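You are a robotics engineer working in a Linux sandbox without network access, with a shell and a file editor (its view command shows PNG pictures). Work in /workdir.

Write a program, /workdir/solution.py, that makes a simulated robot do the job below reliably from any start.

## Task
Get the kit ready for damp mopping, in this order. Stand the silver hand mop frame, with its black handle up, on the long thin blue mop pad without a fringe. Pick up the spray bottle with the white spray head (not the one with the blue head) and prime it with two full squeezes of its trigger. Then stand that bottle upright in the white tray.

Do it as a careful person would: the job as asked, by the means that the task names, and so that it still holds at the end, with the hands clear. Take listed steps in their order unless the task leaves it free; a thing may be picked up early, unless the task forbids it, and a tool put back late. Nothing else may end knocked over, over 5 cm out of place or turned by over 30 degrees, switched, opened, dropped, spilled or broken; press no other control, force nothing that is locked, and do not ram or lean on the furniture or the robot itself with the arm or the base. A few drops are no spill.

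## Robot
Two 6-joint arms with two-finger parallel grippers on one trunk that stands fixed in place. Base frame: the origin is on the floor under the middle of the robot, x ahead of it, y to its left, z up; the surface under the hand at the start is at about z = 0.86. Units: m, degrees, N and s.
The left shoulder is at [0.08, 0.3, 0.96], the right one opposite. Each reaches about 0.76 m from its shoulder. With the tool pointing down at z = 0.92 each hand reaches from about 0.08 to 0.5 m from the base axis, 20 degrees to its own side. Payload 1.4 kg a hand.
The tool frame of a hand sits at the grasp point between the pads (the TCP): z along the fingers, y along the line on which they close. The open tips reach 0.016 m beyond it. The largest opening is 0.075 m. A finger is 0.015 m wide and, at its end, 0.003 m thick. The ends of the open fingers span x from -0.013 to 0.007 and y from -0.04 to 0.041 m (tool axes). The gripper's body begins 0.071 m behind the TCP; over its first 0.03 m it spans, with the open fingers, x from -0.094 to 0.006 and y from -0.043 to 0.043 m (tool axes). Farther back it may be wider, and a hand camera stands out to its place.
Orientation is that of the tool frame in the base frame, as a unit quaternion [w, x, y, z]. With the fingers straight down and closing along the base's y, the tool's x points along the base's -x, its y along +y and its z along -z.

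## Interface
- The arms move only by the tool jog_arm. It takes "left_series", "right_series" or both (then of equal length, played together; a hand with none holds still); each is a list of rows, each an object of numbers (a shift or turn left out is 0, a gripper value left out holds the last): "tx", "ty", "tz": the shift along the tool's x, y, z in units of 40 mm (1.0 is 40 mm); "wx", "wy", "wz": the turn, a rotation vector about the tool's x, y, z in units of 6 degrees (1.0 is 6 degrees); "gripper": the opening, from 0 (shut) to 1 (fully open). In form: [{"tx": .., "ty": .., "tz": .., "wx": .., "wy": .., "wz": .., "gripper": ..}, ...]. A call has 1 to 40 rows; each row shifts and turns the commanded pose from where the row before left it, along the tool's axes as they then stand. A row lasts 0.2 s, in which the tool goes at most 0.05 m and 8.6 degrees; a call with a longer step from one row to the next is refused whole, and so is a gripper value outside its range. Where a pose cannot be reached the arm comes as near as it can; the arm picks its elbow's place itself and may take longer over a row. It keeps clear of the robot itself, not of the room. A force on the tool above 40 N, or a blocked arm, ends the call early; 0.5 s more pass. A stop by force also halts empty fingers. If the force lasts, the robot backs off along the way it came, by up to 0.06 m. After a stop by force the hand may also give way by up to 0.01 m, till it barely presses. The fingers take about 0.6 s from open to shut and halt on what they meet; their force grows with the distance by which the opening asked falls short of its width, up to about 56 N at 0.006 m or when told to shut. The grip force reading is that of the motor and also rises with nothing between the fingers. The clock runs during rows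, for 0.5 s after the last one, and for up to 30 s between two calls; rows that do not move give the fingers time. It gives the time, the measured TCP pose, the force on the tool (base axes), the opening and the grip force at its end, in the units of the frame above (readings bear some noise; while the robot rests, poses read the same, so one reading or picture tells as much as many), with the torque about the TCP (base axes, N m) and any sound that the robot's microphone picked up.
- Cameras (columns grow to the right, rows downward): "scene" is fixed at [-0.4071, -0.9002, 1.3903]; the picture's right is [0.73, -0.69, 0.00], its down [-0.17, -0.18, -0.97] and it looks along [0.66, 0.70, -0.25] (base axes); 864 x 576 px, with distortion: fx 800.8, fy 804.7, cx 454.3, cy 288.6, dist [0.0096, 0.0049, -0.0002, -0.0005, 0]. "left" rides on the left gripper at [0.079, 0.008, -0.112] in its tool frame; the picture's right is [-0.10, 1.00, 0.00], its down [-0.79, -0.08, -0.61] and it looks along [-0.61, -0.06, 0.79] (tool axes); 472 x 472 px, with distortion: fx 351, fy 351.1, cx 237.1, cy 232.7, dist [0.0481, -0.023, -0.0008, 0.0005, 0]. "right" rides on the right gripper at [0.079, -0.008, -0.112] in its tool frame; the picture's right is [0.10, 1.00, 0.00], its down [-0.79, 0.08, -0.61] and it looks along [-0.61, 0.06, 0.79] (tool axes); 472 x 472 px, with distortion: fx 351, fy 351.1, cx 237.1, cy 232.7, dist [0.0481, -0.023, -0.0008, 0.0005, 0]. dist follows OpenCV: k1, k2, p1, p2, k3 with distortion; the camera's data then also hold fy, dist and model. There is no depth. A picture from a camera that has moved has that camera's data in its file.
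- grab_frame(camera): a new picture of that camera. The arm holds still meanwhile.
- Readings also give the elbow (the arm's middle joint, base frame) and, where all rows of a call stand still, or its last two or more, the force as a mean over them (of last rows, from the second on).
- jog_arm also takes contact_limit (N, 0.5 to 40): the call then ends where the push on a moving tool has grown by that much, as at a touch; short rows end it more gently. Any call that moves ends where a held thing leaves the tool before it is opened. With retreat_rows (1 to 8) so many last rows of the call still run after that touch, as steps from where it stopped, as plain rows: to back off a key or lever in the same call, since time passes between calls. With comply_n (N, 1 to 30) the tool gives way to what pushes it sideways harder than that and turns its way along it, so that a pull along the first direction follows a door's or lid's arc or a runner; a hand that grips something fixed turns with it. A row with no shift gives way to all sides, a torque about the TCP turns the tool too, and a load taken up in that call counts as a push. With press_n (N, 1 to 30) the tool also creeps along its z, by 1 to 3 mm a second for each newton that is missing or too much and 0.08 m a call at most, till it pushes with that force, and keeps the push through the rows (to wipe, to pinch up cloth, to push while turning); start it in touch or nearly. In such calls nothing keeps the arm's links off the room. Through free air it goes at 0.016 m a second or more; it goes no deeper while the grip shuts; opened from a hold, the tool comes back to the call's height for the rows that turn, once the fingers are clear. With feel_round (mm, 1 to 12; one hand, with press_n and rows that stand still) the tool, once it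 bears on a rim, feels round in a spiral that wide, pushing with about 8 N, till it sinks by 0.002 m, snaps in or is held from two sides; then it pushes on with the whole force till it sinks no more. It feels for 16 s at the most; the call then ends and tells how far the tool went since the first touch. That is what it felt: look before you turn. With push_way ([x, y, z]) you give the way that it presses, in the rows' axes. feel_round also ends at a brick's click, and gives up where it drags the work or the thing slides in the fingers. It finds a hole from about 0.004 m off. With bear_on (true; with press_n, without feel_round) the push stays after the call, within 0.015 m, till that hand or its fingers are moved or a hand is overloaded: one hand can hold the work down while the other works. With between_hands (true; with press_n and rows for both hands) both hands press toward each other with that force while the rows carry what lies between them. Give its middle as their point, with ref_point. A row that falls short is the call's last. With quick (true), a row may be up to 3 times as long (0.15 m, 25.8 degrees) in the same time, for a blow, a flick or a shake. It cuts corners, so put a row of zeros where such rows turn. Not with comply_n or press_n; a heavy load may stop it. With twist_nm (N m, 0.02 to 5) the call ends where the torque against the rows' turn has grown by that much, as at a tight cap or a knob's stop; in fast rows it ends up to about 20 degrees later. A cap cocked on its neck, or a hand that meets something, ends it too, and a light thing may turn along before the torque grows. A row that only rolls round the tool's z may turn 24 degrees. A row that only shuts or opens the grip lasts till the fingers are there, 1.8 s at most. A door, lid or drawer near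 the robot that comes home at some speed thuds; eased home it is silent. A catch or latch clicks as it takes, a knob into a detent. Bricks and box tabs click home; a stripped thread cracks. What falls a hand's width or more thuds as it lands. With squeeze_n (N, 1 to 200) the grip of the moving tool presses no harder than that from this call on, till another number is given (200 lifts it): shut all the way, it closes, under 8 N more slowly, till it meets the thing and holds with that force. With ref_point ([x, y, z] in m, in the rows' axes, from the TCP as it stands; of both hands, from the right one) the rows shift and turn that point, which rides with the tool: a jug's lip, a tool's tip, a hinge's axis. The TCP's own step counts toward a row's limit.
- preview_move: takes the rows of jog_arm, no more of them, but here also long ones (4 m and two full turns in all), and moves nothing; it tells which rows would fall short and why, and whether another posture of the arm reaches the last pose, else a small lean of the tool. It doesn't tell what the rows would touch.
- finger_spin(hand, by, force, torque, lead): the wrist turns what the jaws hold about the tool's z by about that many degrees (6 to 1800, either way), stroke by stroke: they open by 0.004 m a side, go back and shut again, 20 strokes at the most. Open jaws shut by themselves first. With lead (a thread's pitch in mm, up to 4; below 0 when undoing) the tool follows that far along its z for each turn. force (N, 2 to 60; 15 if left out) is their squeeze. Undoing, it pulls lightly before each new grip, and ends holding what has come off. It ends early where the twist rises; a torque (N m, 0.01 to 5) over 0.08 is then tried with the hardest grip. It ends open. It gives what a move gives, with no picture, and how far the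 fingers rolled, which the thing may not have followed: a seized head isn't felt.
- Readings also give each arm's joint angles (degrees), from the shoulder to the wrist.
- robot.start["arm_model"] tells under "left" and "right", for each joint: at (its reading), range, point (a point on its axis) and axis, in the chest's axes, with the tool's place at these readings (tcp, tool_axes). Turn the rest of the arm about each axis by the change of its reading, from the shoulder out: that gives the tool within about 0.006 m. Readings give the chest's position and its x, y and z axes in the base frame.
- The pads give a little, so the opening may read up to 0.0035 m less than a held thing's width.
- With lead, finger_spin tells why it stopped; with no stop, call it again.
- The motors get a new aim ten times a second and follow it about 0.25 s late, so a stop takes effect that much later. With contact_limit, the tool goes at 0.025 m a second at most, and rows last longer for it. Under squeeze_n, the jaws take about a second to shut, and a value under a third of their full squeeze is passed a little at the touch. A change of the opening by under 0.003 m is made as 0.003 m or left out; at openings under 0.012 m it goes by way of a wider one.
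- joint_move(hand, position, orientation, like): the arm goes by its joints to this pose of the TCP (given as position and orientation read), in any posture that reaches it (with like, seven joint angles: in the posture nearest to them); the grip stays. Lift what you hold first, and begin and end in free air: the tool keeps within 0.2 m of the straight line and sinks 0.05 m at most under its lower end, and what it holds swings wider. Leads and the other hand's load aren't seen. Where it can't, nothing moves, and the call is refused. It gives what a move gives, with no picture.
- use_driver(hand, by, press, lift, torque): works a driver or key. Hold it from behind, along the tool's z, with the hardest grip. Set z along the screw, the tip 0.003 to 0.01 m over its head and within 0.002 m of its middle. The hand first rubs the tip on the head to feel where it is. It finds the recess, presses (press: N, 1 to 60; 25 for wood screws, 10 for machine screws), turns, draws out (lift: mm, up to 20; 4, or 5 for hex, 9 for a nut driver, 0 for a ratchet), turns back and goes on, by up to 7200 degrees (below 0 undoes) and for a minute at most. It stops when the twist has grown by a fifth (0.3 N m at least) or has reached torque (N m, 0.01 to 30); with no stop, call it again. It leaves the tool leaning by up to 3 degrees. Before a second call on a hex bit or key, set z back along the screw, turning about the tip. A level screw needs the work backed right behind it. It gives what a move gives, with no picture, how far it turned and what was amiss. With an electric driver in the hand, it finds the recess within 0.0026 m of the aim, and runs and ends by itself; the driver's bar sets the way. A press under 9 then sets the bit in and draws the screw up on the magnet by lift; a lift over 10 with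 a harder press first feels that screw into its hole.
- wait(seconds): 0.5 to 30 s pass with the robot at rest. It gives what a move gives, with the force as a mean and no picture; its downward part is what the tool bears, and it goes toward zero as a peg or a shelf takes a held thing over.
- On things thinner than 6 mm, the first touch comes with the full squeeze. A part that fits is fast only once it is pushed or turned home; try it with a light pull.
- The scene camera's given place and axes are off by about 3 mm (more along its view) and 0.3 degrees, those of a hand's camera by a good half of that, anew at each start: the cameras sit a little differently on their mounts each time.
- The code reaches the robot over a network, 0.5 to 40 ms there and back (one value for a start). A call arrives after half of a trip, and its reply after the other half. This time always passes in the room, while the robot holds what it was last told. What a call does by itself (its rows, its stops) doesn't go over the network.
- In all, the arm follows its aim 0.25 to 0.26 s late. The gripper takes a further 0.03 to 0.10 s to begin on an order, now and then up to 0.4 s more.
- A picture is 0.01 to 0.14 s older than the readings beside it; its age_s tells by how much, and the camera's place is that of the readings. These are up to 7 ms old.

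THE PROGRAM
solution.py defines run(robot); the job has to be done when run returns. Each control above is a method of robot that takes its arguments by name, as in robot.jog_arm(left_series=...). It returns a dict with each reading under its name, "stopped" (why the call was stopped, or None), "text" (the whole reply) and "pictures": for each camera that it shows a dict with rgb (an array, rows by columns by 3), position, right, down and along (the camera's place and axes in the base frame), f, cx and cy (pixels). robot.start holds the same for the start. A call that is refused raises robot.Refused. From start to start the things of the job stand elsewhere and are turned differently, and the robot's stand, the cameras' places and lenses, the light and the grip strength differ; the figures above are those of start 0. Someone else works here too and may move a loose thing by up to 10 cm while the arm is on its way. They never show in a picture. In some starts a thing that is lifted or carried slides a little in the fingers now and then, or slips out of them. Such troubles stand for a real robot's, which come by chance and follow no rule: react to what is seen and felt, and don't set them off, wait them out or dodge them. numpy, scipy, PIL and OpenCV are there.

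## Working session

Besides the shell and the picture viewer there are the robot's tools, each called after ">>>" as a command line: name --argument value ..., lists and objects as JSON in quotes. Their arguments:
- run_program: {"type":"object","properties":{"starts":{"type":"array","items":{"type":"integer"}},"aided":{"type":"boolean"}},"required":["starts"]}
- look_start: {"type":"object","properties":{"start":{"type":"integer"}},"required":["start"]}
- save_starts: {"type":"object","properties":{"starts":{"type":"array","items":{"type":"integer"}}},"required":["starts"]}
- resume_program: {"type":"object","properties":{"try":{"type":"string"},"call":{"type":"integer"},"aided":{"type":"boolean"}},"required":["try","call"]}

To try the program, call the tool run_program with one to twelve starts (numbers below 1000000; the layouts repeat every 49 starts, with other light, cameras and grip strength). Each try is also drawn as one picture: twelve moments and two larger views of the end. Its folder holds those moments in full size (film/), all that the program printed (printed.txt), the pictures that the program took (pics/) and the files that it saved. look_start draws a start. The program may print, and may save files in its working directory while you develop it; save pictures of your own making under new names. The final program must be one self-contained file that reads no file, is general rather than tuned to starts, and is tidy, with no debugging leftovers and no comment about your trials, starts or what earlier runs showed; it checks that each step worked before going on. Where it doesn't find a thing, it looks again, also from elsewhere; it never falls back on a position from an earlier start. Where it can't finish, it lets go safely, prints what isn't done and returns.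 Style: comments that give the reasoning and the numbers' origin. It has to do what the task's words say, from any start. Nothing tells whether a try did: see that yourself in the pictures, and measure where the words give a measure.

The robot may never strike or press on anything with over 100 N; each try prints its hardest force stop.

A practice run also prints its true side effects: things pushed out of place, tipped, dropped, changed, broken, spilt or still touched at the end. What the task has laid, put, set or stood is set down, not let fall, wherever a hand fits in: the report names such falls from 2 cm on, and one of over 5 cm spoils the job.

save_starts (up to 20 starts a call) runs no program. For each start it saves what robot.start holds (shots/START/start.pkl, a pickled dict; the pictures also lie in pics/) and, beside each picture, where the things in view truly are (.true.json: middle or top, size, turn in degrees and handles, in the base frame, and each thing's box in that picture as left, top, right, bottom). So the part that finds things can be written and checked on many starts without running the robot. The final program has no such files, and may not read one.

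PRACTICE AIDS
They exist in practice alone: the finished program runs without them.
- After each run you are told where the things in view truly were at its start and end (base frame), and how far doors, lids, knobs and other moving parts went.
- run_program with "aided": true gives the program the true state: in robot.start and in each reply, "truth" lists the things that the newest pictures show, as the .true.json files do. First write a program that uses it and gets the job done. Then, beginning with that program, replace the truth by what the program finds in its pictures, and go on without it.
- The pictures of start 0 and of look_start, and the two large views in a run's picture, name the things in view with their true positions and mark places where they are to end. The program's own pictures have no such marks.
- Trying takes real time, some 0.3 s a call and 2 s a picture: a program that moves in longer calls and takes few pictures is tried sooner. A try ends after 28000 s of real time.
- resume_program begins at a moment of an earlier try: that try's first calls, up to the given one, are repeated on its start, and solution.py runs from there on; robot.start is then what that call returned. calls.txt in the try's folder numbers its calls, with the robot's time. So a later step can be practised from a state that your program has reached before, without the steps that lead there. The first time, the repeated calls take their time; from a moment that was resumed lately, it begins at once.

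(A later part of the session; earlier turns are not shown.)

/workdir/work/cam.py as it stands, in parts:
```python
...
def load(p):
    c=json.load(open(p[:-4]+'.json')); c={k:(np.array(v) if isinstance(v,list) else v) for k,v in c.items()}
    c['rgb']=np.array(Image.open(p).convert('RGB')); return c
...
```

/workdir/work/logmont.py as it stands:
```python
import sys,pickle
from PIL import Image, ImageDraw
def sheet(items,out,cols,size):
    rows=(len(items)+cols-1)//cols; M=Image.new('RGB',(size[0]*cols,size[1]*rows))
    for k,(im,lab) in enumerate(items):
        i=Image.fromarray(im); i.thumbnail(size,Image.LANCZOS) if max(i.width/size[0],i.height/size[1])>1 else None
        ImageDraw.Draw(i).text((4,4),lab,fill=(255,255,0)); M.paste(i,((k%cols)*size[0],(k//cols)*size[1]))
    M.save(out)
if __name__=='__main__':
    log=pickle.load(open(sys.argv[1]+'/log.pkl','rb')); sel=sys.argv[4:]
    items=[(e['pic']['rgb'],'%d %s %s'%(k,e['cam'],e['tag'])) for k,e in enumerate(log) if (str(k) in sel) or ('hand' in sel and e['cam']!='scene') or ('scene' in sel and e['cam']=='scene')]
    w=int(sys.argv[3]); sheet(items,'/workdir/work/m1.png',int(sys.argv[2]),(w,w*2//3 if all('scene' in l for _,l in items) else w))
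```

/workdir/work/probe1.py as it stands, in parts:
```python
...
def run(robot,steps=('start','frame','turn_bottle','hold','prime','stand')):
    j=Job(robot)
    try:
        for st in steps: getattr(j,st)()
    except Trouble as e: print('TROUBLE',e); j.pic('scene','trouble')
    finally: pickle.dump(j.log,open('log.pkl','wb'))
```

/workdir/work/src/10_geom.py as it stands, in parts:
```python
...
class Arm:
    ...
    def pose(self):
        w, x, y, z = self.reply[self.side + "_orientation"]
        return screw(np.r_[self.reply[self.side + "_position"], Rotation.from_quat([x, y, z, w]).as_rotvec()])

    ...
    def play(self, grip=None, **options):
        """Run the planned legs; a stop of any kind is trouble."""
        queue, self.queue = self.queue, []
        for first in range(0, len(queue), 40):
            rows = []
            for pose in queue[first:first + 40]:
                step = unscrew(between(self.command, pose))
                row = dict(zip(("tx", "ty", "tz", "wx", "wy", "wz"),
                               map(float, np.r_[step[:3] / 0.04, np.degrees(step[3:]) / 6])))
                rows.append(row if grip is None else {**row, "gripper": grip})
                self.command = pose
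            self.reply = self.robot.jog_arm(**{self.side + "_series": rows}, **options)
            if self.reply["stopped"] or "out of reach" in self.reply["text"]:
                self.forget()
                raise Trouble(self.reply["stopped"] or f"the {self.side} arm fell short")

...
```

>>> run_program --starts '[98,101,102,105,108,112,119,120,126,130,138,143]' --aided true

```text
start 98: the program ran to its end; ended at 27 s after 17 calls; force stops 0; side effects: none; picture: runs/014_start98/film.png
truly, at the start (base frame, m): hand mop frame middle [0.382, -0.201, 0.902], turned 92.0 degrees; damp mop pad middle [0.6, -0.26, 0.865], its own corners [[0.539, -0.061, 0.865], [0.526, -0.454, 0.865], [0.661, -0.459, 0.865], [0.674, -0.066, 0.865]], 100% lying open; disinfectant spray bottle middle [0.55, 0.06, 0.975], turned -90.0 degrees; trigger middle [0.55, 0.097, 1.094], turned to -0.0 degrees (shut 0.0, open 20.0); soaking tray middle [0.487, 0.375, 0.895], turned 11.0 degrees; high absorbency mop pad middle [0.75, 0.32, 0.871], its own corners [[0.673, 0.517, 0.871], [0.687, 0.118, 0.871], [0.827, 0.123, 0.871], [0.813, 0.522, 0.871]], 100% lying open; glove drawer middle [0.54, -0.507, 0.719], slid to 0.0 (shut 0.0, open 0.4); brush drawer middle [0.54, 0.05, 0.719], slid to 0.0 (shut 0.0, open 0.4); spray head middle [0.55, 0.071, 1.011], turned -90.0 degrees; pad drawer middle [0.54, 0.607, 0.719], slid to 0.0 (shut 0.0, open 0.4); sponge middle [0.76, -0.55, 0.876]
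truly, at the end (base frame, m): hand mop frame middle [0.391, -0.201, 0.902], turned 91.0 degrees; damp mop pad middle [0.6, -0.26, 0.865], its own corners [[0.539, -0.061, 0.865], [0.526, -0.454, 0.865], [0.661, -0.459, 0.865], [0.674, -0.066, 0.865]], 100% lying open; disinfectant spray bottle middle [0.55, 0.06, 0.975], turned -90.0 degrees; trigger middle [0.55, 0.097, 1.094], turned to -0.0 degrees (shut 0.0, open 20.0); soaking tray middle [0.487, 0.375, 0.895], turned 11.0 degrees; spray head middle [0.55, 0.071, 1.011], turned -90.0 degrees; brush drawer middle [0.54, 0.05, 0.719], slid to 0.0 (shut 0.0, open 0.4); glove drawer middle [0.54, -0.507, 0.719], slid to 0.0 (shut 0.0, open 0.4)
truly, parts that move: trigger turns from 0 (shut) to 20 (open) degrees: -0 at the start, -0 to -0 on the way, -0 at the end; glove drawer slides from 0 (shut) to 400 (open) mm: 0 at the start, 0 to 0 on the way, 0 at the end; brush drawer slides from 0 (shut) to 400 (open) mm: 0 at the start, 0 to 0 on the way, 0 at the end; pad drawer slides from 0 (shut) to 400 (open) mm: 0 at the start, 0 to 0 on the way, 0 at the end

start 101: the program ran to its end; ended at 138 s after 101 calls; force stops 0; side effects: none; picture: runs/014_start101/film.png
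truly, at the start (base frame, m): hand mop frame middle [0.389, -0.468, 0.902], turned 83.0 degrees; damp mop pad middle [0.6, -0.36, 0.865], its own corners [[0.539, -0.161, 0.865], [0.526, -0.554, 0.865], [0.661, -0.559, 0.865], [0.674, -0.166, 0.865]], 100% lying open; disinfectant spray bottle middle [0.55, -0.04, 0.975], turned -90.0 degrees; trigger middle [0.55, -0.003, 1.094], turned to -0.0 degrees (shut 0.0, open 20.0); soaking tray middle [0.514, 0.296, 0.895], turned 180.0 degrees; glove drawer middle [0.54, -0.607, 0.719], slid to 0.0 (shut 0.0, open 0.4); pad drawer middle [0.54, 0.507, 0.719], slid to 0.0 (shut 0.0, open 0.4); high absorbency mop pad middle [0.75, 0.22, 0.871], its own corners [[0.673, 0.417, 0.871], [0.687, 0.018, 0.871], [0.827, 0.023, 0.871], [0.813, 0.422, 0.871]], 100% lying open; brush drawer middle [0.54, -0.05, 0.719], slid to 0.0 (shut 0.0, open 0.4)
truly, at the end (base frame, m): hand mop frame middle [0.603, -0.358, 0.912], turned 87.0 degrees; damp mop pad middle [0.603, -0.362, 0.865], its own corners [[0.544, -0.162, 0.865], [0.527, -0.556, 0.865], [0.662, -0.561, 0.865], [0.679, -0.168, 0.865]], 100% lying open; disinfectant spray bottle middle [0.529, 0.275, 0.979], turned 149.0 degrees; trigger middle [0.56, 0.256, 1.098], turned to -0.0 degrees (shut 0.0, open 20.0); soaking tray middle [0.514, 0.296, 0.895], turned 179.0 degrees; spray head middle [0.538, 0.27, 1.015], turned 149.0 degrees
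truly, parts that move: trigger turns from 0 (shut) to 20 (open) degrees: -0 at the start, -0 to -0 on the way, -0 at the end; glove drawer slides from 0 (shut) to 400 (open) mm: 0 at the start, 0 to 0 on the way, 0 at the end; pad drawer slides from 0 (shut) to 400 (open) mm: 0 at the start, 0 to 0 on the way, 0 at the end; brush drawer slides from 0 (shut) to 400 (open) mm: 0 at the start, 0 to 0 on the way, 0 at the end

start 102: the program ran to its end; ended at 144 s after 100 calls; force stops 0; side effects: none; picture: runs/014_start102/film.png
truly, at the start (base frame, m): hand mop frame middle [0.386, -0.266, 0.902], turned 94.0 degrees; damp mop pad middle [0.6, -0.26, 0.865], its own corners [[0.539, -0.061, 0.865], [0.526, -0.454, 0.865], [0.661, -0.459, 0.865], [0.674, -0.066, 0.865]], 100% lying open; disinfectant spray bottle middle [0.55, 0.06, 0.975], turned -90.0 degrees; trigger middle [0.55, 0.097, 1.094], turned to -0.0 degrees (shut 0.0, open 20.0); soaking tray middle [0.486, 0.364, 0.895], turned 173.0 degrees; brush drawer middle [0.54, 0.05, 0.719], slid to 0.0 (shut 0.0, open 0.4); high absorbency mop pad middle [0.75, 0.32, 0.871], its own corners [[0.673, 0.517, 0.871], [0.687, 0.118, 0.871], [0.827, 0.123, 0.871], [0.813, 0.522, 0.871]], 100% lying open; spray head middle [0.55, 0.071, 1.011], turned -90.0 degrees; sponge middle [0.76, -0.55, 0.876]; pad drawer middle [0.54, 0.607, 0.719], slid to 0.0 (shut 0.0, open 0.4)
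truly, at the end (base frame, m): hand mop frame middle [0.602, -0.258, 0.912], turned 89.0 degrees; damp mop pad middle [0.6, -0.261, 0.865], its own corners [[0.539, -0.062, 0.865], [0.526, -0.456, 0.865], [0.661, -0.46, 0.865], [0.674, -0.066, 0.865]], 100% lying open; disinfectant spray bottle middle [0.486, 0.368, 0.979], turned 150.0 degrees; trigger middle [0.519, 0.35, 1.098], turned to -0.0 degrees (shut 0.0, open 20.0); soaking tray middle [0.486, 0.364, 0.895], turned 173.0 degrees; spray head middle [0.496, 0.363, 1.015], turned 150.0 degrees
truly, parts that move: trigger turns from 0 (shut) to 20 (open) degrees: -0 at the start, -0 to 20 on the way, -0 at the end; brush drawer slides from 0 (shut) to 400 (open) mm: 0 at the start, 0 to 0 on the way, 0 at the end; pad drawer slides from 0 (shut) to 400 (open) mm: 0 at the start, 0 to 0 on the way, 0 at the end; glove drawer slides from 0 (shut) to 400 (open) mm: 0 at the start, 0 to 0 on the way, 0 at the end

start 105: the program ran to its end; ended at 30 s after 23 calls; force stops 0; side effects: hand mop frame was let fall 4 cm into its place; picture: runs/014_start105/film.png
truly, at the start (base frame, m): hand mop frame middle [0.426, -0.391, 0.902], turned 89.0 degrees; damp mop pad middle [0.65, -0.31, 0.865], its own corners [[0.589, -0.111, 0.865], [0.576, -0.504, 0.865], [0.711, -0.509, 0.865], [0.724, -0.116, 0.865]], 100% lying open; disinfectant spray bottle middle [0.6, 0.01, 0.975], turned -90.0 degrees; trigger middle [0.6, 0.047, 1.094], turned to -0.0 degrees (shut 0.0, open 20.0); soaking tray middle [0.517, 0.331, 0.895], turned 174.0 degrees; glove drawer middle [0.59, -0.557, 0.719], slid to 0.0 (shut 0.0, open 0.4); pad drawer middle [0.59, 0.557, 0.719], slid to 0.0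 (shut 0.0, open 0.4); brush drawer middle [0.59, 0.0, 0.719], slid to 0.0 (shut 0.0, open 0.4)
truly, at the end (base frame, m): hand mop frame middle [0.455, -0.31, 0.902], turned 88.0 degrees; damp mop pad middle [0.65, -0.31, 0.865], its own corners [[0.589, -0.111, 0.865], [0.576, -0.504, 0.865], [0.711, -0.509, 0.865], [0.724, -0.116, 0.865]], 100% lying open; disinfectant spray bottle middle [0.6, 0.01, 0.975], turned -90.0 degrees; trigger middle [0.6, 0.047, 1.094], turned to -0.0 degrees (shut 0.0, open 20.0); soaking tray middle [0.517, 0.331, 0.895], turned 174.0 degrees; spray head middle [0.6, 0.021, 1.011], turned -90.0 degrees; brush drawer middle [0.59, 0.0, 0.719], slid to 0.0 (shut 0.0, open 0.4); sponge middle [0.81, -0.6, 0.876]
truly, parts that move: trigger turns from 0 (shut) to 20 (open) degrees: -0 at the start, -0 to -0 on the way, -0 at the end; glove drawer slides from 0 (shut) to 400 (open) mm: 0 at the start, 0 to 0 on the way, 0 at the end; pad drawer slides from 0 (shut) to 400 (open) mm: 0 at the start, 0 to 0 on the way, 0 at the end; brush drawer slides from 0 (shut) to 400 (open) mm: 0 at the start, 0 to 0 on the way, 0 at the end

start 108: the program ran to its end; ended at 142 s after 97 calls; force stops 0; side effects: none; picture: runs/014_start108/film.png
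truly, at the start (base frame, m): hand mop frame middle [0.411, -0.275, 0.902], turned -93.0 degrees; damp mop pad middle [0.6, -0.16, 0.865], its own corners [[0.539, 0.039, 0.865], [0.526, -0.354, 0.865], [0.661, -0.359, 0.865], [0.674, 0.034, 0.865]], 100% lying open; disinfectant spray bottle middle [0.55, 0.16, 0.975], turned -90.0 degrees; trigger middle [0.55, 0.197, 1.094], turned to -0.0 degrees (shut 0.0, open 20.0); soaking tray middle [0.46, 0.468, 0.895], turned -9.0 degrees; brush drawer middle [0.54, 0.15, 0.719], slid to 0.0 (shut 0.0, open 0.4); sponge middle [0.76, -0.45, 0.876]; spray head middle [0.55, 0.171, 1.011], turned -90.0 degrees; high absorbency mop pad middle [0.75, 0.42, 0.871], its own corners [[0.673, 0.617, 0.871], [0.687, 0.218, 0.871], [0.827, 0.223, 0.871], [0.813, 0.622, 0.871]], 100% lying open; microfibre cloth middle [0.803, -0.627, 0.863], its own corners [[0.696, -0.53, 0.864], [0.704, -0.727, 0.863], [0.903, -0.72, 0.863], [0.895, -0.523, 0.864]], 100% lying open
truly, at the end (base frame, m): hand mop frame middle [0.602, -0.157, 0.912], turned -91.0 degrees; damp mop pad middle [0.6, -0.161, 0.865], its own corners [[0.538, 0.038, 0.865], [0.527, -0.356, 0.865], [0.662, -0.36, 0.865], [0.673, 0.034, 0.865]], 100% lying open; disinfectant spray bottle middle [0.469, 0.472, 0.979], turned 164.0 degrees; trigger middle [0.505, 0.462, 1.098], turned to -0.0 degrees (shut 0.0, open 20.0); soaking tray middle [0.46, 0.468, 0.895], turned -9.0 degrees; spray head middle [0.48, 0.469, 1.015], turned 164.0 degrees
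truly, parts that move: trigger turns from 0 (shut) to 20 (open) degrees: -0 at the start, -0 to 20 on the way, -0 at the end; brush drawer slides from 0 (shut) to 400 (open) mm: 0 at the start, 0 to 0 on the way, 0 at the end; glove drawer slides from 0 (shut) to 400 (open) mm: 0 at the start, 0 to 0 on the way, 0 at the end

start 112: the program ran to its end; ended at 138 s after 100 calls; force stops 0; side effects: none; picture: runs/014_start112/film.png
truly, at the start (base frame, m): hand mop frame middle [0.459, -0.213, 0.902], turned 94.0 degrees; damp mop pad middle [0.65, -0.31, 0.865], its own corners [[0.589, -0.111, 0.865], [0.576, -0.504, 0.865], [0.711, -0.509, 0.865], [0.724, -0.116, 0.865]], 100% lying open; disinfectant spray bottle middle [0.6, 0.01, 0.975], turned -90.0 degrees; trigger middle [0.6, 0.047, 1.094], turned to -0.0 degrees (shut 0.0, open 20.0); soaking tray middle [0.524, 0.322, 0.895], turned -158.0 degrees; glove drawer middle [0.59, -0.557, 0.719], slid to 0.0 (shut 0.0, open 0.4); pad drawer middle [0.59, 0.557, 0.719], slid to 0.0 (shut 0.0, open 0.4); brush drawer middle [0.59, 0.0, 0.719], slid to 0.0 (shut 0.0, open 0.4)
truly, at the end (base frame, m): hand mop frame middle [0.651, -0.309, 0.912], turned 87.0 degrees; damp mop pad middle [0.648, -0.314, 0.865], its own corners [[0.586, -0.115, 0.865], [0.575, -0.509, 0.865], [0.71, -0.513, 0.865], [0.722, -0.119, 0.865]], 100% lying open; disinfectant spray bottle middle [0.531, 0.324, 0.979], turned 150.0 degrees; trigger middle [0.563, 0.306, 1.098], turned to -0.0 degrees (shut 0.0, open 20.0); soaking tray middle [0.524, 0.322, 0.895], turned -158.0 degrees; spray head middle [0.54, 0.319, 1.015], turned 150.0 degrees
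truly, parts that move: trigger turns from 0 (shut) to 20 (open) degrees: -0 at the start, -0 to 20 on the way, -0 at the end; glove drawer slides from 0 (shut) to 400 (open) mm: 0 at the start, 0 to 0 on the way, 0 at the end; pad drawer slides from 0 (shut) to 400 (open) mm: 0 at the start, 0 to 0 on the way, 0 at the end; brush drawer slides from 0 (shut) to 400 (open) mm: 0 at the start, 0 to 0 on the way, 0 at the end

start 119: the program ran to its end; ended at 37 s after 26 calls; force stops 0; side effects: none; picture: runs/014_start119/film.png
truly, at the start (base frame, m): hand mop frame middle [0.424, -0.362, 0.902], turned -83.0 degrees; damp mop pad middle [0.6, -0.46, 0.865], its own corners [[0.539, -0.261, 0.865], [0.526, -0.654, 0.865], [0.661, -0.659, 0.865], [0.674, -0.266, 0.865]], 100% lying open; disinfectant spray bottle middle [0.55, -0.14, 0.975], turned -90.0 degrees; trigger middle [0.55, -0.103, 1.094], turned to -0.0 degrees (shut 0.0, open 20.0); soaking tray middle [0.431, 0.198, 0.895], turned 3.0 degrees; glove drawer middle [0.54, -0.707, 0.719], slid to 0.0 (shut 0.0, open 0.4); measuring jug middle [0.72, 0.53, 0.932], turned 110.0 degrees; high absorbency mop pad middle [0.75, 0.12, 0.871], its own corners [[0.673, 0.317, 0.871], [0.687, -0.082, 0.871], [0.827, -0.077, 0.871], [0.813, 0.322, 0.871]], 100% lying open
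truly, at the end (base frame, m): hand mop frame middle [0.601, -0.459, 0.912], turned -93.0 degrees; damp mop pad middle [0.598, -0.459, 0.865], its own corners [[0.537, -0.26, 0.865], [0.524, -0.654, 0.865], [0.659, -0.658, 0.865], [0.672, -0.265, 0.865]], 100% lying open; disinfectant spray bottle middle [0.55, -0.14, 0.975], turned -90.0 degrees; trigger middle [0.55, -0.103, 1.094], turned to -0.0 degrees (shut 0.0, open 20.0); soaking tray middle [0.431, 0.198, 0.895], turned 3.0 degrees; spray head middle [0.55, -0.129, 1.011], turned -90.0 degrees
truly, parts that move: trigger turns from 0 (shut) to 20 (open) degrees: -0 at the start, -0 to -0 on the way, -0 at the end; glove drawer slides from 0 (shut) to 400 (open) mm: 0 at the start, 0 to 0 on the way, 0 at the end; brush drawer slides from 0 (shut) to 400 (open) mm: 0 at the start, 0 to 0 on the way, 0 at the end

start 120: the program ran to its end; ended at 113 s after 86 calls; force stops 0; side effects: spray disinfectant/cap is still touched; picture: runs/014_start120/film.png
truly, at the start (base frame, m): hand mop frame middle [0.351, -0.243, 0.902], turned -92.0 degrees; damp mop pad middle [0.55, -0.31, 0.865], its own corners [[0.489, -0.111, 0.865], [0.476, -0.504, 0.865], [0.611, -0.509, 0.865], [0.624, -0.116, 0.865]], 100% lying open; disinfectant spray bottle middle [0.5, 0.01, 0.975], turned -90.0 degrees; trigger middle [0.5, 0.047, 1.094], turned to -0.0 degrees (shut 0.0, open 20.0); soaking tray middle [0.441, 0.323, 0.895], turned -179.0 degrees; high absorbency mop pad middle [0.7, 0.27, 0.871], its own corners [[0.623, 0.467, 0.871], [0.637, 0.068, 0.871], [0.777, 0.073, 0.871], [0.763, 0.472, 0.871]], 100% lying open; glove drawer middle [0.49, -0.557, 0.719], slid to 0.0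 (shut 0.0, open 0.4); pad drawer middle [0.49, 0.557, 0.719], slid to 0.0 (shut 0.0, open 0.4); brush drawer middle [0.49, 0.0, 0.719], slid to 0.0 (shut 0.0, open 0.4); sponge middle [0.71, -0.6, 0.876]; spray head middle [0.5, 0.021, 1.011], turned -90.0 degrees
truly, at the end (base frame, m): hand mop frame middle [0.547, -0.305, 0.912], turned -89.0 degrees; damp mop pad middle [0.55, -0.31, 0.865], its own corners [[0.489, -0.111, 0.865], [0.476, -0.505, 0.865], [0.611, -0.51, 0.865], [0.624, -0.116, 0.865]], 100% lying open; disinfectant spray bottle middle [0.443, 0.056, 1.055], turned 172.0 degrees; trigger middle [0.481, 0.052, 1.174], turned to -0.0 degrees (shut 0.0, open 20.0); soaking tray middle [0.441, 0.323, 0.895], turned -179.0 degrees; spray head middle [0.454, 0.055, 1.091], turned 172.0 degrees; high absorbency mop pad middle [0.7, 0.27, 0.871], its own corners [[0.623, 0.467, 0.871], [0.637, 0.068, 0.871], [0.777, 0.073, 0.871], [0.763, 0.472, 0.871]], 100% lying open; brush drawer middle [0.49, 0.0, 0.719], slid to 0.0 (shut 0.0, open 0.4)
truly, parts that move: trigger turns from 0 (shut) to 20 (open) degrees: -0 at the start, -0 to 20 on the way, -0 at the end; glove drawer slides from 0 (shut) to 400 (open) mm: 0 at the start, 0 to 0 on the way, 0 at the end; pad drawer slides from 0 (shut) to 400 (open) mm: 0 at the start, 0 to 0 on the way, 0 at the end; brush drawer slides from 0 (shut) to 400 (open) mm: 0 at the start, 0 to 0 on the way, 0 at the end

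start 126: the program ran to its end; ended at 27 s after 20 calls; force stops 0; side effects: hand mop frame was let fall 4 cm into its place; picture: runs/014_start126/film.png
truly, at the start (base frame, m): hand mop frame middle [0.432, -0.385, 0.902], turned -94.0 degrees; damp mop pad middle [0.65, -0.41, 0.865], its own corners [[0.589, -0.211, 0.865], [0.576, -0.604, 0.865], [0.711, -0.609, 0.865], [0.724, -0.216, 0.865]], 100% lying open; disinfectant spray bottle middle [0.6, -0.09, 0.975], turned -90.0 degrees; soaking tray middle [0.556, 0.26, 0.895], turned -176.0 degrees; glove drawer middle [0.59, -0.657, 0.719], slid to 0.0 (shut 0.0, open 0.4); pad drawer middle [0.59, 0.457, 0.719], slid to 0.0 (shut 0.0, open 0.4)
truly, at the end (base frame, m): hand mop frame middle [0.489, -0.409, 0.902], turned -94.0 degrees; damp mop pad middle [0.65, -0.41, 0.865], its own corners [[0.589, -0.211, 0.865], [0.576, -0.604, 0.865], [0.711, -0.609, 0.865], [0.724, -0.216, 0.865]], 100% lying open; disinfectant spray bottle middle [0.6, -0.09, 0.975], turned -90.0 degrees; soaking tray middle [0.556, 0.26, 0.895], turned -176.0 degrees; spray head middle [0.6, -0.079, 1.011], turned -90.0 degrees; sponge middle [0.81, -0.7, 0.876]; brush drawer middle [0.59, -0.1, 0.719], slid to 0.0 (shut 0.0, open 0.4)
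truly, parts that move: glove drawer slides from 0 (shut) to 400 (open) mm: 0 at the start, 0 to 0 on the way, 0 at the end; pad drawer slides from 0 (shut) to 400 (open) mm: 0 at the start, 0 to 0 on the way, 0 at the end; brush drawer slides from 0 (shut) to 400 (open) mm: 0 at the start, 0 to 0 on the way, 0 at the end; trigger turns from 0 (shut) to 20 (open) degrees: -0 at the start, -0 to -0 on the way, -0 at the end

start 130: the program ran to its end; ended at 136 s after 99 calls; force stops 0; side effects: none; picture: runs/014_start130/film.png
truly, at the start (base frame, m): hand mop frame middle [0.447, -0.329, 0.902], turned -87.0 degrees; damp mop pad middle [0.6, -0.36, 0.865], its own corners [[0.539, -0.161, 0.865], [0.526, -0.554, 0.865], [0.661, -0.559, 0.865], [0.674, -0.166, 0.865]], 100% lying open; disinfectant spray bottle middle [0.55, -0.04, 0.975], turned -90.0 degrees; trigger middle [0.55, -0.003, 1.094], turned to -0.0 degrees (shut 0.0, open 20.0); soaking tray middle [0.521, 0.257, 0.895], turned 0.0 degrees; glove drawer middle [0.54, -0.607, 0.719], slid to 0.0 (shut 0.0, open 0.4); pad drawer middle [0.54, 0.507, 0.719], slid to 0.0 (shut 0.0, open 0.4); high absorbency mop pad middle [0.75, 0.22, 0.871], its own corners [[0.673, 0.417, 0.871], [0.687, 0.018, 0.871], [0.827, 0.023, 0.871], [0.813, 0.422, 0.871]], 100% lying open; brush drawer middle [0.54, -0.05, 0.719], slid to 0.0 (shut 0.0, open 0.4)
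truly, at the end (base frame, m): hand mop frame middle [0.6, -0.358, 0.912], turned -94.0 degrees; damp mop pad middle [0.601, -0.361, 0.865], its own corners [[0.542, -0.161, 0.865], [0.526, -0.555, 0.865], [0.661, -0.56, 0.865], [0.677, -0.167, 0.865]], 100% lying open; disinfectant spray bottle middle [0.554, 0.268, 0.979], turned -151.0 degrees; trigger middle [0.586, 0.286, 1.098], turned to -0.0 degrees (shut 0.0, open 20.0); soaking tray middle [0.521, 0.257, 0.895], turned 0.0 degrees; spray head middle [0.563, 0.273, 1.015], turned -151.0 degrees
truly, parts that move: trigger turns from 0 (shut) to 20 (open) degrees: -0 at the start, -0 to -0 on the way, -0 at the end; glove drawer slides from 0 (shut) to 400 (open) mm: 0 at the start, 0 to 0 on the way, 0 at the end; pad drawer slides from 0 (shut) to 400 (open) mm: 0 at the start, 0 to 0 on the way, 0 at the end; brush drawer slides from 0 (shut) to 400 (open) mm: 0 at the start, 0 to 0 on the way, 0 at the end

start 138: the program ran to its end; ended at 140 s after 100 calls; force stops 0; side effects: none; picture: runs/014_start138/film.png
truly, at the start (base frame, m): hand mop frame middle [0.416, -0.372, 0.902], turned -104.0 degrees; damp mop pad middle [0.6, -0.26, 0.865], its own corners [[0.539, -0.061, 0.865], [0.526, -0.454, 0.865], [0.661, -0.459, 0.865], [0.674, -0.066, 0.865]], 100% lying open; disinfectant spray bottle middle [0.55, 0.06, 0.975], turned -90.0 degrees; trigger middle [0.55, 0.097, 1.094], turned to -0.0 degrees (shut 0.0, open 20.0); soaking tray middle [0.497, 0.406, 0.895], turned -15.0 degrees; glove drawer middle [0.54, -0.507, 0.719], slid to 0.0 (shut 0.0, open 0.4)
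truly, at the end (base frame, m): hand mop frame middle [0.603, -0.261, 0.912], turned -91.0 degrees; damp mop pad middle [0.6, -0.26, 0.865], its own corners [[0.539, -0.061, 0.865], [0.526, -0.455, 0.865], [0.661, -0.459, 0.865], [0.674, -0.066, 0.865]], 100% lying open; disinfectant spray bottle middle [0.499, 0.405, 0.979], turned 166.0 degrees; trigger middle [0.535, 0.396, 1.098], turned to -0.0 degrees (shut 0.0, open 20.0); soaking tray middle [0.497, 0.406, 0.895], turned -15.0 degrees; spray head middle [0.509, 0.402, 1.015], turned 166.0 degrees
truly, parts that move: trigger turns from 0 (shut) to 20 (open) degrees: -0 at the start, -0 to 20 on the way, -0 at the end; glove drawer slides from 0 (shut) to 400 (open) mm: 0 at the start, 0 to 0 on the way, 0 at the end; brush drawer slides from 0 (shut) to 400 (open) mm: 0 at the start, 0 to 0 on the way, 0 at the end

start 143: the program ran to its end; ended at 70 s after 49 calls; force stops 0; side effects: none; picture: runs/014_start143/film.png
truly, at the start (base frame, m): hand mop frame middle [0.501, -0.271, 0.902], turned 84.0 degrees; damp mop pad middle [0.65, -0.21, 0.865], its own corners [[0.589, -0.011, 0.865], [0.576, -0.404, 0.865], [0.711, -0.409, 0.865], [0.724, -0.016, 0.865]], 100% lying open; disinfectant spray bottle middle [0.6, 0.11, 0.975], turned -90.0 degrees; trigger middle [0.6, 0.147, 1.094], turned to -0.0 degrees (shut 0.0, open 20.0); soaking tray middle [0.551, 0.425, 0.895], turned 13.0 degrees; glove drawer middle [0.59, -0.457, 0.719], slid to 0.0 (shut 0.0, open 0.4); brush drawer middle [0.59, 0.1, 0.719], slid to 0.0 (shut 0.0, open 0.4); spray head middle [0.6, 0.121, 1.011], turned -90.0 degrees
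truly, at the end (base frame, m): hand mop frame middle [0.655, -0.211, 0.912], turned 90.0 degrees; damp mop pad middle [0.65, -0.207, 0.865], its own corners [[0.59, -0.008, 0.865], [0.574, -0.401, 0.865], [0.709, -0.407, 0.865], [0.725, -0.013, 0.865]], 100% lying open; disinfectant spray bottle middle [0.579, 0.075, 0.975], turned 174.0 degrees; trigger middle [0.616, 0.071, 1.094], turned to -0.0 degrees (shut 0.0, open 20.0); soaking tray middle [0.551, 0.425, 0.895], turned 13.0 degrees; spray head middle [0.59, 0.074, 1.011], turned 174.0 degrees; brush drawer middle [0.59, 0.1, 0.719], slid to 0.0 (shut 0.0, open 0.4); high absorbency mop pad middle [0.8, 0.37, 0.871], its own corners [[0.723, 0.567, 0.871], [0.737, 0.168, 0.871], [0.877, 0.173, 0.871], [0.863, 0.572, 0.871]], 100% lying open
truly, parts that move: trigger turns from 0 (shut) to 20 (open) degrees: -0 at the start, -0 to -0 on the way, -0 at the end; glove drawer slides from 0 (shut) to 400 (open) mm: 0 at the start, 0 to 0 on the way, 0 at the end; brush drawer slides from 0 (shut) to 400 (open) mm: 0 at the start, 0 to 0 on the way, 0 at the end; trigger turns from 0 (shut) to 20 (open) degrees: -0 at the start, -0 to -0 on the way, -0 at the end; trigger turns from 0 (shut) to 20 (open) degrees: -0 at the start, -0 to -0 on the way, -0 at the end
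```

```bash
cd /workdir; for r in $(ls -d runs/* | tail -12); do echo "== $r"; grep -E "^    |TROUBLE|turn |pitch|tray |heard|trig [1-9]" $r/dev.txt | grep -v "trig -0" | sed 's/  */ /g; s/frame_//g; s/ bottle / /; s/lean/l/' | tr '\n' ';' | cut -c1-1100; echo; done
```

```text
== runs/014_start101
 lifted frame [ 0.388 -0.468 0.898] hd 83 l 0; over frame [ 0.601 -0.358 0.903] hd 87 l 0; done frame [ 0.603 -0.358 0.87 ] hd 87 l 0;turn 15 [0.5 0.01] 0 14 14 12; collar_shut [ 0.548 -0.043 0.861] hd 85 l 1; turned [0.492 0.02 0.861] hd -5 l 2;pitch 25 17.043903451902167; head_up [0.442 0.057 0.94 ] hd -8 l 1; bottle_0 [0.452 0.082 0.943] hd -5 l 2; squeezed [0.457 0.092 0.942] hd -6 l 4; released [0.456 0.086 0.942] hd -6 l 3; squeezed [0.46 0.077 0.942] hd -8 l 3; released [0.464 0.08 0.943] hd -8 l 4; tray_survey [0.458 0.069 0.942] hd -9 l 3;tray 11.8 [0.514 0.296 1.131] -29.999999999999996;l 125.8 over tray miss [ 1.8 -0.1 4.7] lead 50 gap 0.0232 51.4 ; over_tray [0.526 0.276 0.96 ] hd -30 l 5;l 129.2 in tray miss [4.3 0.1 0.2] lead 3 gap 0.0232 50.7 ; stood [0.53 0.275 0.864] hd -31 l 0; stood tray [0.514 0.296 0.86 ] hd 179 l 0;

== runs/014_start102
 lifted frame [ 0.384 -0.267 0.892] hd 94 l 0; over frame [ 0.597 -0.258 0.903] hd 89 l 0; done frame [ 0.602 -0.258 0.87 ] hd 89 l 0;turn 5 [0.54 0.05] -10 14 15 14; turned [0.566 0.04 0.862] hd -14 l 4; collar_left [0.565 0.039 0.86 ] hd -14 l 0;pitch 25 12.440152219085965; head_up [0.441 0.056 0.945] hd -9 l 1;r 116.0 squeeze miss [-7.4 3.3 0.7] lead 9 gap 0.0491 50.8 ['heard: click']; squeezed [0.445 0.058 0.946] hd -9 l 1; trig 20.0; released [0.439 0.06 0.944] hd -9 l 2;r 119.5 squeeze miss [-8.2 3.7 1.8] lead 10 gap 0.0489 51.0 ['heard: click']; squeezed [0.443 0.059 0.945] hd -9 l 1; trig 20.0; released [0.438 0.061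 0.943] hd -9 l 2;tray 11.8 [0.486 0.364 1.131] -29.999999999999996;l 132.7 over tray miss [-0.3 -1.7 -2.6] lead 45 gap 0.0231 51.0 ; over_tray [0.485 0.367 0.957] hd -30 l 1;l 136.1 in tray miss [ 1. 0.6 -4.7] lead 2 gap 0.0231 50.9 ; stood [0.486 0.368 0.864] hd -30 l 0;

== runs/014_start105
 lifted frame [ 0.428 -0.391 0.893] hd 89 l 0;TROUBLE stopped in row 13 (right hand): the held thing left the tool; the commanded pose is now the measured one; trouble frame [ 0.455 -0.31 0.86 ] hd 88 l 0;

== runs/014_start108
 lifted frame [ 0.411 -0.275 0.894] hd 87 l 0; over frame [ 0.598 -0.157 0.904] hd 88 l 0; done frame [ 0.602 -0.157 0.87 ] hd 89 l 0;turn 5 [0.54 0.15] 5 14 12 14; turned [0.539 0.149 0.86 ] hd 4 l 0;pitch 25 19.224081608730042; head_up [0.447 0.06 0.943] hd -10 l 2;r 111.7 squeeze miss [-3.4 2.1 2. ] lead 5 gap 0.0488 50.8 ['heard: click']; squeezed [0.45 0.064 0.944] hd -10 l 2; trig 20.0; released [0.445 0.064 0.942] hd -10 l 2;r 115.3 squeeze miss [-3.9 2.4 2. ] lead 6 gap 0.049 50.7 ['heard: click']; trig 20.0;tray 11.95 [0.46 0.468 1.131] -15.000000000000002;l 130.5 over tray miss [ 2.3 -2.3 2.6] lead 46 gap 0.0232 50.5 ; over_tray [0.47 0.472 0.96 ] hd -16 l 2;l 133.7 in tray miss [ 4.5 1.6 -1.4] lead 4 gap 0.0232 50.7 ; stood [0.469 0.472 0.864] hd -16 l 0;

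== runs/014_start112
 lifted frame [ 0.458 -0.213 0.892] hd 92 l 0; over frame [ 0.647 -0.308 0.897] hd 85 l 0; done frame [ 0.651 -0.309 0.87 ] hd 87 l 0; done pad [ 0.648 -0.314 0.86 ] hd 88 l 0;turn 10 [0.559 0.05 ] -5 14 14 16; turned [0.589 0.044 0.86 ] hd -6 l 0;pitch 20 12.525980104410488; head_up [0.446 0.056 0.945] hd -9 l 1;r 109.7 squeeze miss [-6.7 3. -0. ] lead 10 gap 0.048 58.2 ['heard: click']; trig 20.0;r 113.2 squeeze miss [-7.4 3.8 1.3] lead 11 gap 0.0482 58.3 ['heard: click']; trig 20.0; released [0.442 0.062 0.943] hd -8 l 2;tray 10.88936594151414 [0.524 0.322 1.131] -29.999999999999996;l 126.1 over tray miss [ 0.5 -3.6 -1.2] lead 56 gap 0.023 57.7 ; over_tray [0.525 0.325 0.954] hd -29 l 2;l 129.5 in tray miss [ 4.2 -2.5 0.6] lead 3 gap 0.023 57.9 ; stood [0.531 0.324 0.864] hd -29 l 0;

== runs/014_start119
 lifted frame [ 0.419 -0.361 0.891] hd 97 l 0; over frame [ 0.593 -0.458 0.9 ] hd 87 l 0;TROUBLE the right arm fell short; trouble frame [ 0.601 -0.459 0.87 ] hd 87 l 0;

== runs/014_start120
 lifted frame [ 0.349 -0.244 0.893] hd 90 l 0; over frame [ 0.546 -0.305 0.905] hd 90 l 0; done frame [ 0.547 -0.305 0.87 ] hd 91 l 0;turn 10 [0.5 0.01] -5 14 16 12; turned [0.503 0.001 0.862] hd -9 l 2;pitch 25 14.962437345732042; head_up [0.442 0.048 0.941] hd -9 l 1; bottle_0 [0.446 0.057 0.941] hd -7 l 1;r 108.0 squeeze miss [-7.7 3.6 2. ] lead 14 gap 0.0486 54.3 ['heard: click']; squeezed [0.451 0.059 0.943] hd -6 l 1; trig 20.0; released [0.443 0.055 0.941] hd -7 l 1;r 111.5 squeeze miss [-8.1 4.7 2.7] lead 15 gap 0.0486 53.6 ['heard: click']; squeezed [0.45 0.057 0.943] hd -7 l 1; trig 20.0;TROUBLE the right arm fell short; trouble [0.442 0.055 0.94 ] hd -7 l 1;

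== runs/014_start126
 lifted frame [ 0.432 -0.384 0.893] hd 85 l 0;TROUBLE stopped in row 10 (right hand): the held thing left the tool; the commanded pose is now the measured one; trouble frame [ 0.489 -0.409 0.86 ] hd 86 l 0;

== runs/014_start130
 lifted frame [ 0.447 -0.328 0.892] hd 91 l 0; over frame [ 0.598 -0.36 0.905] hd 86 l 0; done frame [ 0.6 -0.358 0.87 ] hd 86 l 0;turn 15 [0.507 0.01 ] 0 14 14 13; turned [0.506 0.017 0.861] hd -2 l 2;pitch 25 14.391416579356445; head_up [0.444 0.055 0.942] hd -7 l 1; bottle_0 [0.448 0.075 0.941] hd -5 l 0; squeezed [0.488 0.075 0.938] hd -8 l 9; squeezed [0.485 0.064 0.939] hd -8 l 9; tray_survey [0.482 0.058 0.94 ] hd -8 l 9;tray 10.571315099324542 [0.501 0.257 1.131] 29.999999999999996;l 125.0 over tray miss [ 1.8 -4.2 -0.1] lead 49 gap 0.0223 59.8 ; over_tray [0.546 0.268 0.956] hd 28 l 10;l 128.1 in tray miss [ 5.2 -5.1 3.2] lead 4 gap 0.0223 59.8 ; stood [0.554 0.268 0.864] hd 29 l 0;

== runs/014_start138
 lifted frame [ 0.413 -0.371 0.892] hd 76 l 0; over frame [ 0.596 -0.262 0.9 ] hd 88 l 0; done frame [ 0.603 -0.261 0.87 ] hd 89 l 0;turn 5 [0.54 0.05] -10 14 15 14; turned [0.562 0.038 0.861] hd -12 l 2;pitch 25 12.536117088532032; head_up [0.448 0.058 0.947] hd -9 l 1;r 110.7 squeeze miss [-6.8 2.2 0.6] lead 8 gap 0.0488 53.8 ['heard: click']; trig 20.0; released [0.445 0.062 0.945] hd -8 l 1;r 114.3 squeeze miss [-7.2 4.1 1.5] lead 9 gap 0.0484 53.3 ['heard: click']; trig 20.0;tray 11.95 [0.497 0.406 1.131] -15.000000000000002;l 128.8 over tray miss [0.4 0. 1. ] lead 51 gap 0.0231 53.9 ; over_tray [0.495 0.404 0.958] hd -14 l 1;l 132.3 in tray miss [ 3.1 0.9 -2.7] lead 2 gap 0.0231 53.1 ; stood [0.499 0.405 0.864] hd -14 l 0;

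== runs/014_start143
 lifted frame [ 0.502 -0.27 0.891] hd 86 l 0; over frame [ 0.649 -0.21 0.901] hd 90 l 0; done frame [ 0.655 -0.211 0.87 ] hd 90 l 0;turn 15 [0.56 0.09] 0 14 13 14; collar_shut [0.605 0.109 0.861] hd 87 l 1; turned [0.58 0.075 0.862] hd -5 l 3;TROUBLE the right arm fell short; trouble [0.579 0.075 0.86 ] hd -6 l 0;

== runs/014_start98
TROUBLE stopped in row 5 (right hand): the held thing left the tool; the commanded pose is now the measured one; trouble frame [ 0.391 -0.201 0.86 ] hd 91 l 0;
```

```bash
cd /workdir; python3 - <<'EOF'
import sys,pickle; sys.path.insert(0,'work')
from logmont import sheet
items=[]
for r in (98,105,126):
    log=pickle.load(open(f'runs/014_start{r}/log.pkl','rb'))
    items+=[(e['pic']['rgb'],f"{r} {e['tag']}") for e in log if e['tag'] in('survey','frame_0','frame_lifted') and e['cam']=='right']+[(log[-1]['pic']['rgb'],'end')]
    while len(items)%4: items.append(items[-1])
sheet(items,'work/m1.png',4,(400,400))
EOF
tail -n 4 runs/014_start{119,120,143}/calls.txt; head -3 runs/014_start{98,105,126}/dev.txt
sed -i 's/raise Trouble(self.reply\["stopped"\] or f"the {self.side} arm fell short")/raise Trouble(self.reply["stopped"] or f"the {self.side} arm fell short")/' work/src/10_geom.py
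python3 - <<'EOF'
s=open('/workdir/work/probe1.py').read()
s=s.replace("print('TROUBLE',e);","print('TROUBLE',e,[l for a in (j.L,j.R) for l in a.reply['text'].split('\\n') if not l.startswith(('left_','right_','chest','t:'))],j.R.reply['right_joint angles'],j.R.pose[:3,3]);")
open('/workdir/work/probe1.py','w').write(s)
EOF
```

```text
==> runs/014_start119/calls.txt <==
23 31.8 s grab_frame
24 34.5 s jog_arm
25 36.5 s jog_arm
26 36.5 s grab_frame

==> runs/014_start120/calls.txt <==
83 111.6 s grab_frame
84 111.6 s grab_frame
85 113.4 s jog_arm
86 113.4 s grab_frame

==> runs/014_start143/calls.txt <==
46 68.6 s jog_arm
47 68.6 s grab_frame
48 70.0 s jog_arm
49 70.0 s grab_frame
==> runs/014_start98/dev.txt <==
r 24.9 frame grip miss [ 0.4 -0.1  0. ] lead 3 gap 0.0216 56.4 
TROUBLE stopped in row 5 (right hand): the held thing left the tool; the commanded pose is now the measured one
    trouble frame [ 0.391 -0.201  0.86 ] hd 91 lean 0

==> runs/014_start105/dev.txt <==
r 24.4 frame grip miss [-1.2  0.   0. ] lead 4 gap 0.0214 52.6 
r 26.1 lifted miss [ 0.4 -0.3 -6.6] lead 38 gap 0.0214 52.1 
    frame_lifted frame [ 0.428 -0.391  0.893] hd 89 lean 0

==> runs/014_start126/dev.txt <==
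r 22.3 frame grip miss [-1.  -0.3 -2.4] lead 1 gap 0.0216 49.9 
r 24.1 lifted miss [-1.6 -2.  -8.3] lead 40 gap 0.0216 49.8 
    frame_lifted frame [ 0.432 -0.384  0.893] hd 85 lean 0
```

View /workdir/work/m1.png

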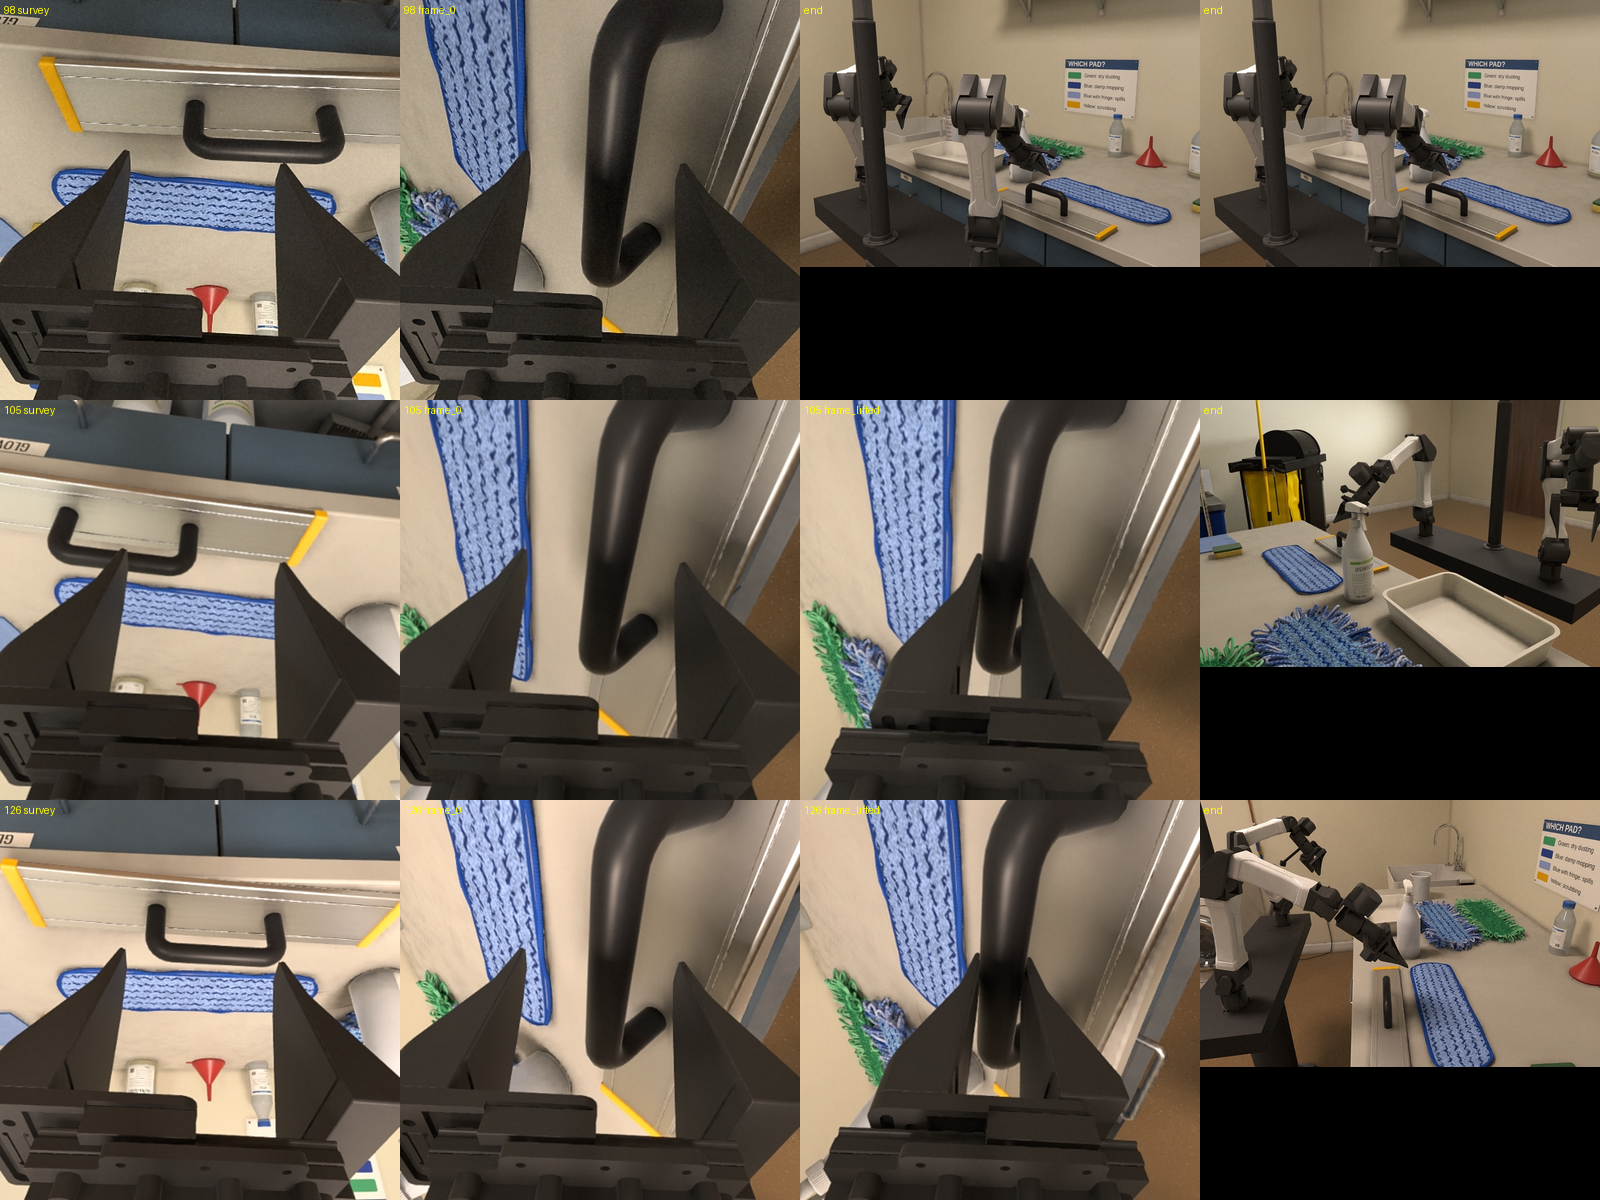

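>>> run_program --starts '[119,143]' --aided true

```text
start 119: the program ran to its end; ended at 36 s after 26 calls; force stops 0; side effects: none; picture: runs/015_start119/film.png
truly, at the start (base frame, m): hand mop frame middle [0.424, -0.362, 0.902], turned -83.0 degrees; damp mop pad middle [0.6, -0.46, 0.865], its own corners [[0.539, -0.261, 0.865], [0.526, -0.654, 0.865], [0.661, -0.659, 0.865], [0.674, -0.266, 0.865]], 100% lying open; disinfectant spray bottle middle [0.55, -0.14, 0.975], turned -90.0 degrees; trigger middle [0.55, -0.103, 1.094], turned to -0.0 degrees (shut 0.0, open 20.0); soaking tray middle [0.431, 0.198, 0.895], turned 3.0 degrees; glove drawer middle [0.54, -0.707, 0.719], slid to 0.0 (shut 0.0, open 0.4); measuring jug middle [0.72, 0.53, 0.932], turned 110.0 degrees; high absorbency mop pad middle [0.75, 0.12, 0.871], its own corners [[0.673, 0.317, 0.871], [0.687, -0.082, 0.871], [0.827, -0.077, 0.871], [0.813, 0.322, 0.871]], 100% lying open
truly, at the end (base frame, m): hand mop frame middle [0.601, -0.46, 0.912], turned -93.0 degrees; damp mop pad middle [0.599, -0.459, 0.865], its own corners [[0.537, -0.26, 0.865], [0.525, -0.654, 0.865], [0.66, -0.658, 0.865], [0.672, -0.264, 0.865]], 100% lying open; disinfectant spray bottle middle [0.55, -0.14, 0.975], turned -90.0 degrees; trigger middle [0.55, -0.103, 1.094], turned to -0.0 degrees (shut 0.0, open 20.0); soaking tray middle [0.431, 0.198, 0.895], turned 3.0 degrees; spray head middle [0.55, -0.129, 1.011], turned -90.0 degrees
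truly, parts that move: trigger turns from 0 (shut) to 20 (open) degrees: -0 at the start, -0 to -0 on the way, -0 at the end; glove drawer slides from 0 (shut) to 400 (open) mm: 0 at the start, 0 to 0 on the way, 0 at the end; brush drawer slides from 0 (shut) to 400 (open) mm: 0 at the start, 0 to 0 on the way, 0 at the end

start 143: the program ran to its end; ended at 29 s after 23 calls; force stops 0; side effects: hand mop frame was let fall 4 cm into its place; picture: runs/015_start143/film.png
truly, at the start (base frame, m): hand mop frame middle [0.501, -0.271, 0.902], turned 84.0 degrees; damp mop pad middle [0.65, -0.21, 0.865], its own corners [[0.589, -0.011, 0.865], [0.576, -0.404, 0.865], [0.711, -0.409, 0.865], [0.724, -0.016, 0.865]], 100% lying open; disinfectant spray bottle middle [0.6, 0.11, 0.975], turned -90.0 degrees; trigger middle [0.6, 0.147, 1.094], turned to -0.0 degrees (shut 0.0, open 20.0); soaking tray middle [0.551, 0.425, 0.895], turned 13.0 degrees; glove drawer middle [0.59, -0.457, 0.719], slid to 0.0 (shut 0.0, open 0.4); brush drawer middle [0.59, 0.1, 0.719], slid to 0.0 (shut 0.0, open 0.4); spray head middle [0.6, 0.121, 1.011], turned -90.0 degrees
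truly, at the end (base frame, m): hand mop frame middle [0.504, -0.211, 0.902], turned 91.0 degrees; damp mop pad middle [0.65, -0.21, 0.865], its own corners [[0.589, -0.011, 0.865], [0.576, -0.404, 0.865], [0.711, -0.409, 0.865], [0.724, -0.016, 0.865]], 100% lying open; disinfectant spray bottle middle [0.6, 0.11, 0.975], turned -90.0 degrees; trigger middle [0.6, 0.147, 1.094], turned to -0.0 degrees (shut 0.0, open 20.0); soaking tray middle [0.551, 0.425, 0.895], turned 13.0 degrees; spray head middle [0.6, 0.121, 1.011], turned -90.0 degrees; brush drawer middle [0.59, 0.1, 0.719], slid to 0.0 (shut 0.0, open 0.4)
truly, parts that move: trigger turns from 0 (shut) to 20 (open) degrees: -0 at the start, -0 to -0 on the way, -0 at the end; glove drawer slides from 0 (shut) to 400 (open) mm: 0 at the start, 0 to 0 on the way, 0 at the end; brush drawer slides from 0 (shut) to 400 (open) mm: 0 at the start, 0 to 0 on the way, 0 at the end
```

```bash
cd /workdir; grep -h TROUBLE runs/015*/dev.txt
```

```text
TROUBLE the right arm fell short ["left joints allow a turn about the tool's z of: [120.0, -140.0]", "right hand out of reach, approached as far as the arm can: row 1 (row 1: the arm can't take that pose from this posture; short by 0.0 m and 3.0 degrees)", "right joints allow a turn about the tool's z of: [220.0, -10.0]"] [-14.7, 30.3, 0.0, 88.2, 19.3, 81.8, -99.9] [ 0.604 -0.462  0.948]
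TROUBLE stopped in row 8 (right hand): the held thing left the tool; the commanded pose is now the measured one ["left joints allow a turn about the tool's z of: [120.0, -140.0]", "right joints allow a turn about the tool's z of: [190.0, -40.0]", 'stopped in row 8 (right hand): the held thing left the tool; the commanded pose is now the measured one'] [21.4, 13.6, 0.0, 98.8, 24.6, 105.6, -72.3] [ 0.532 -0.206  1.007]
```

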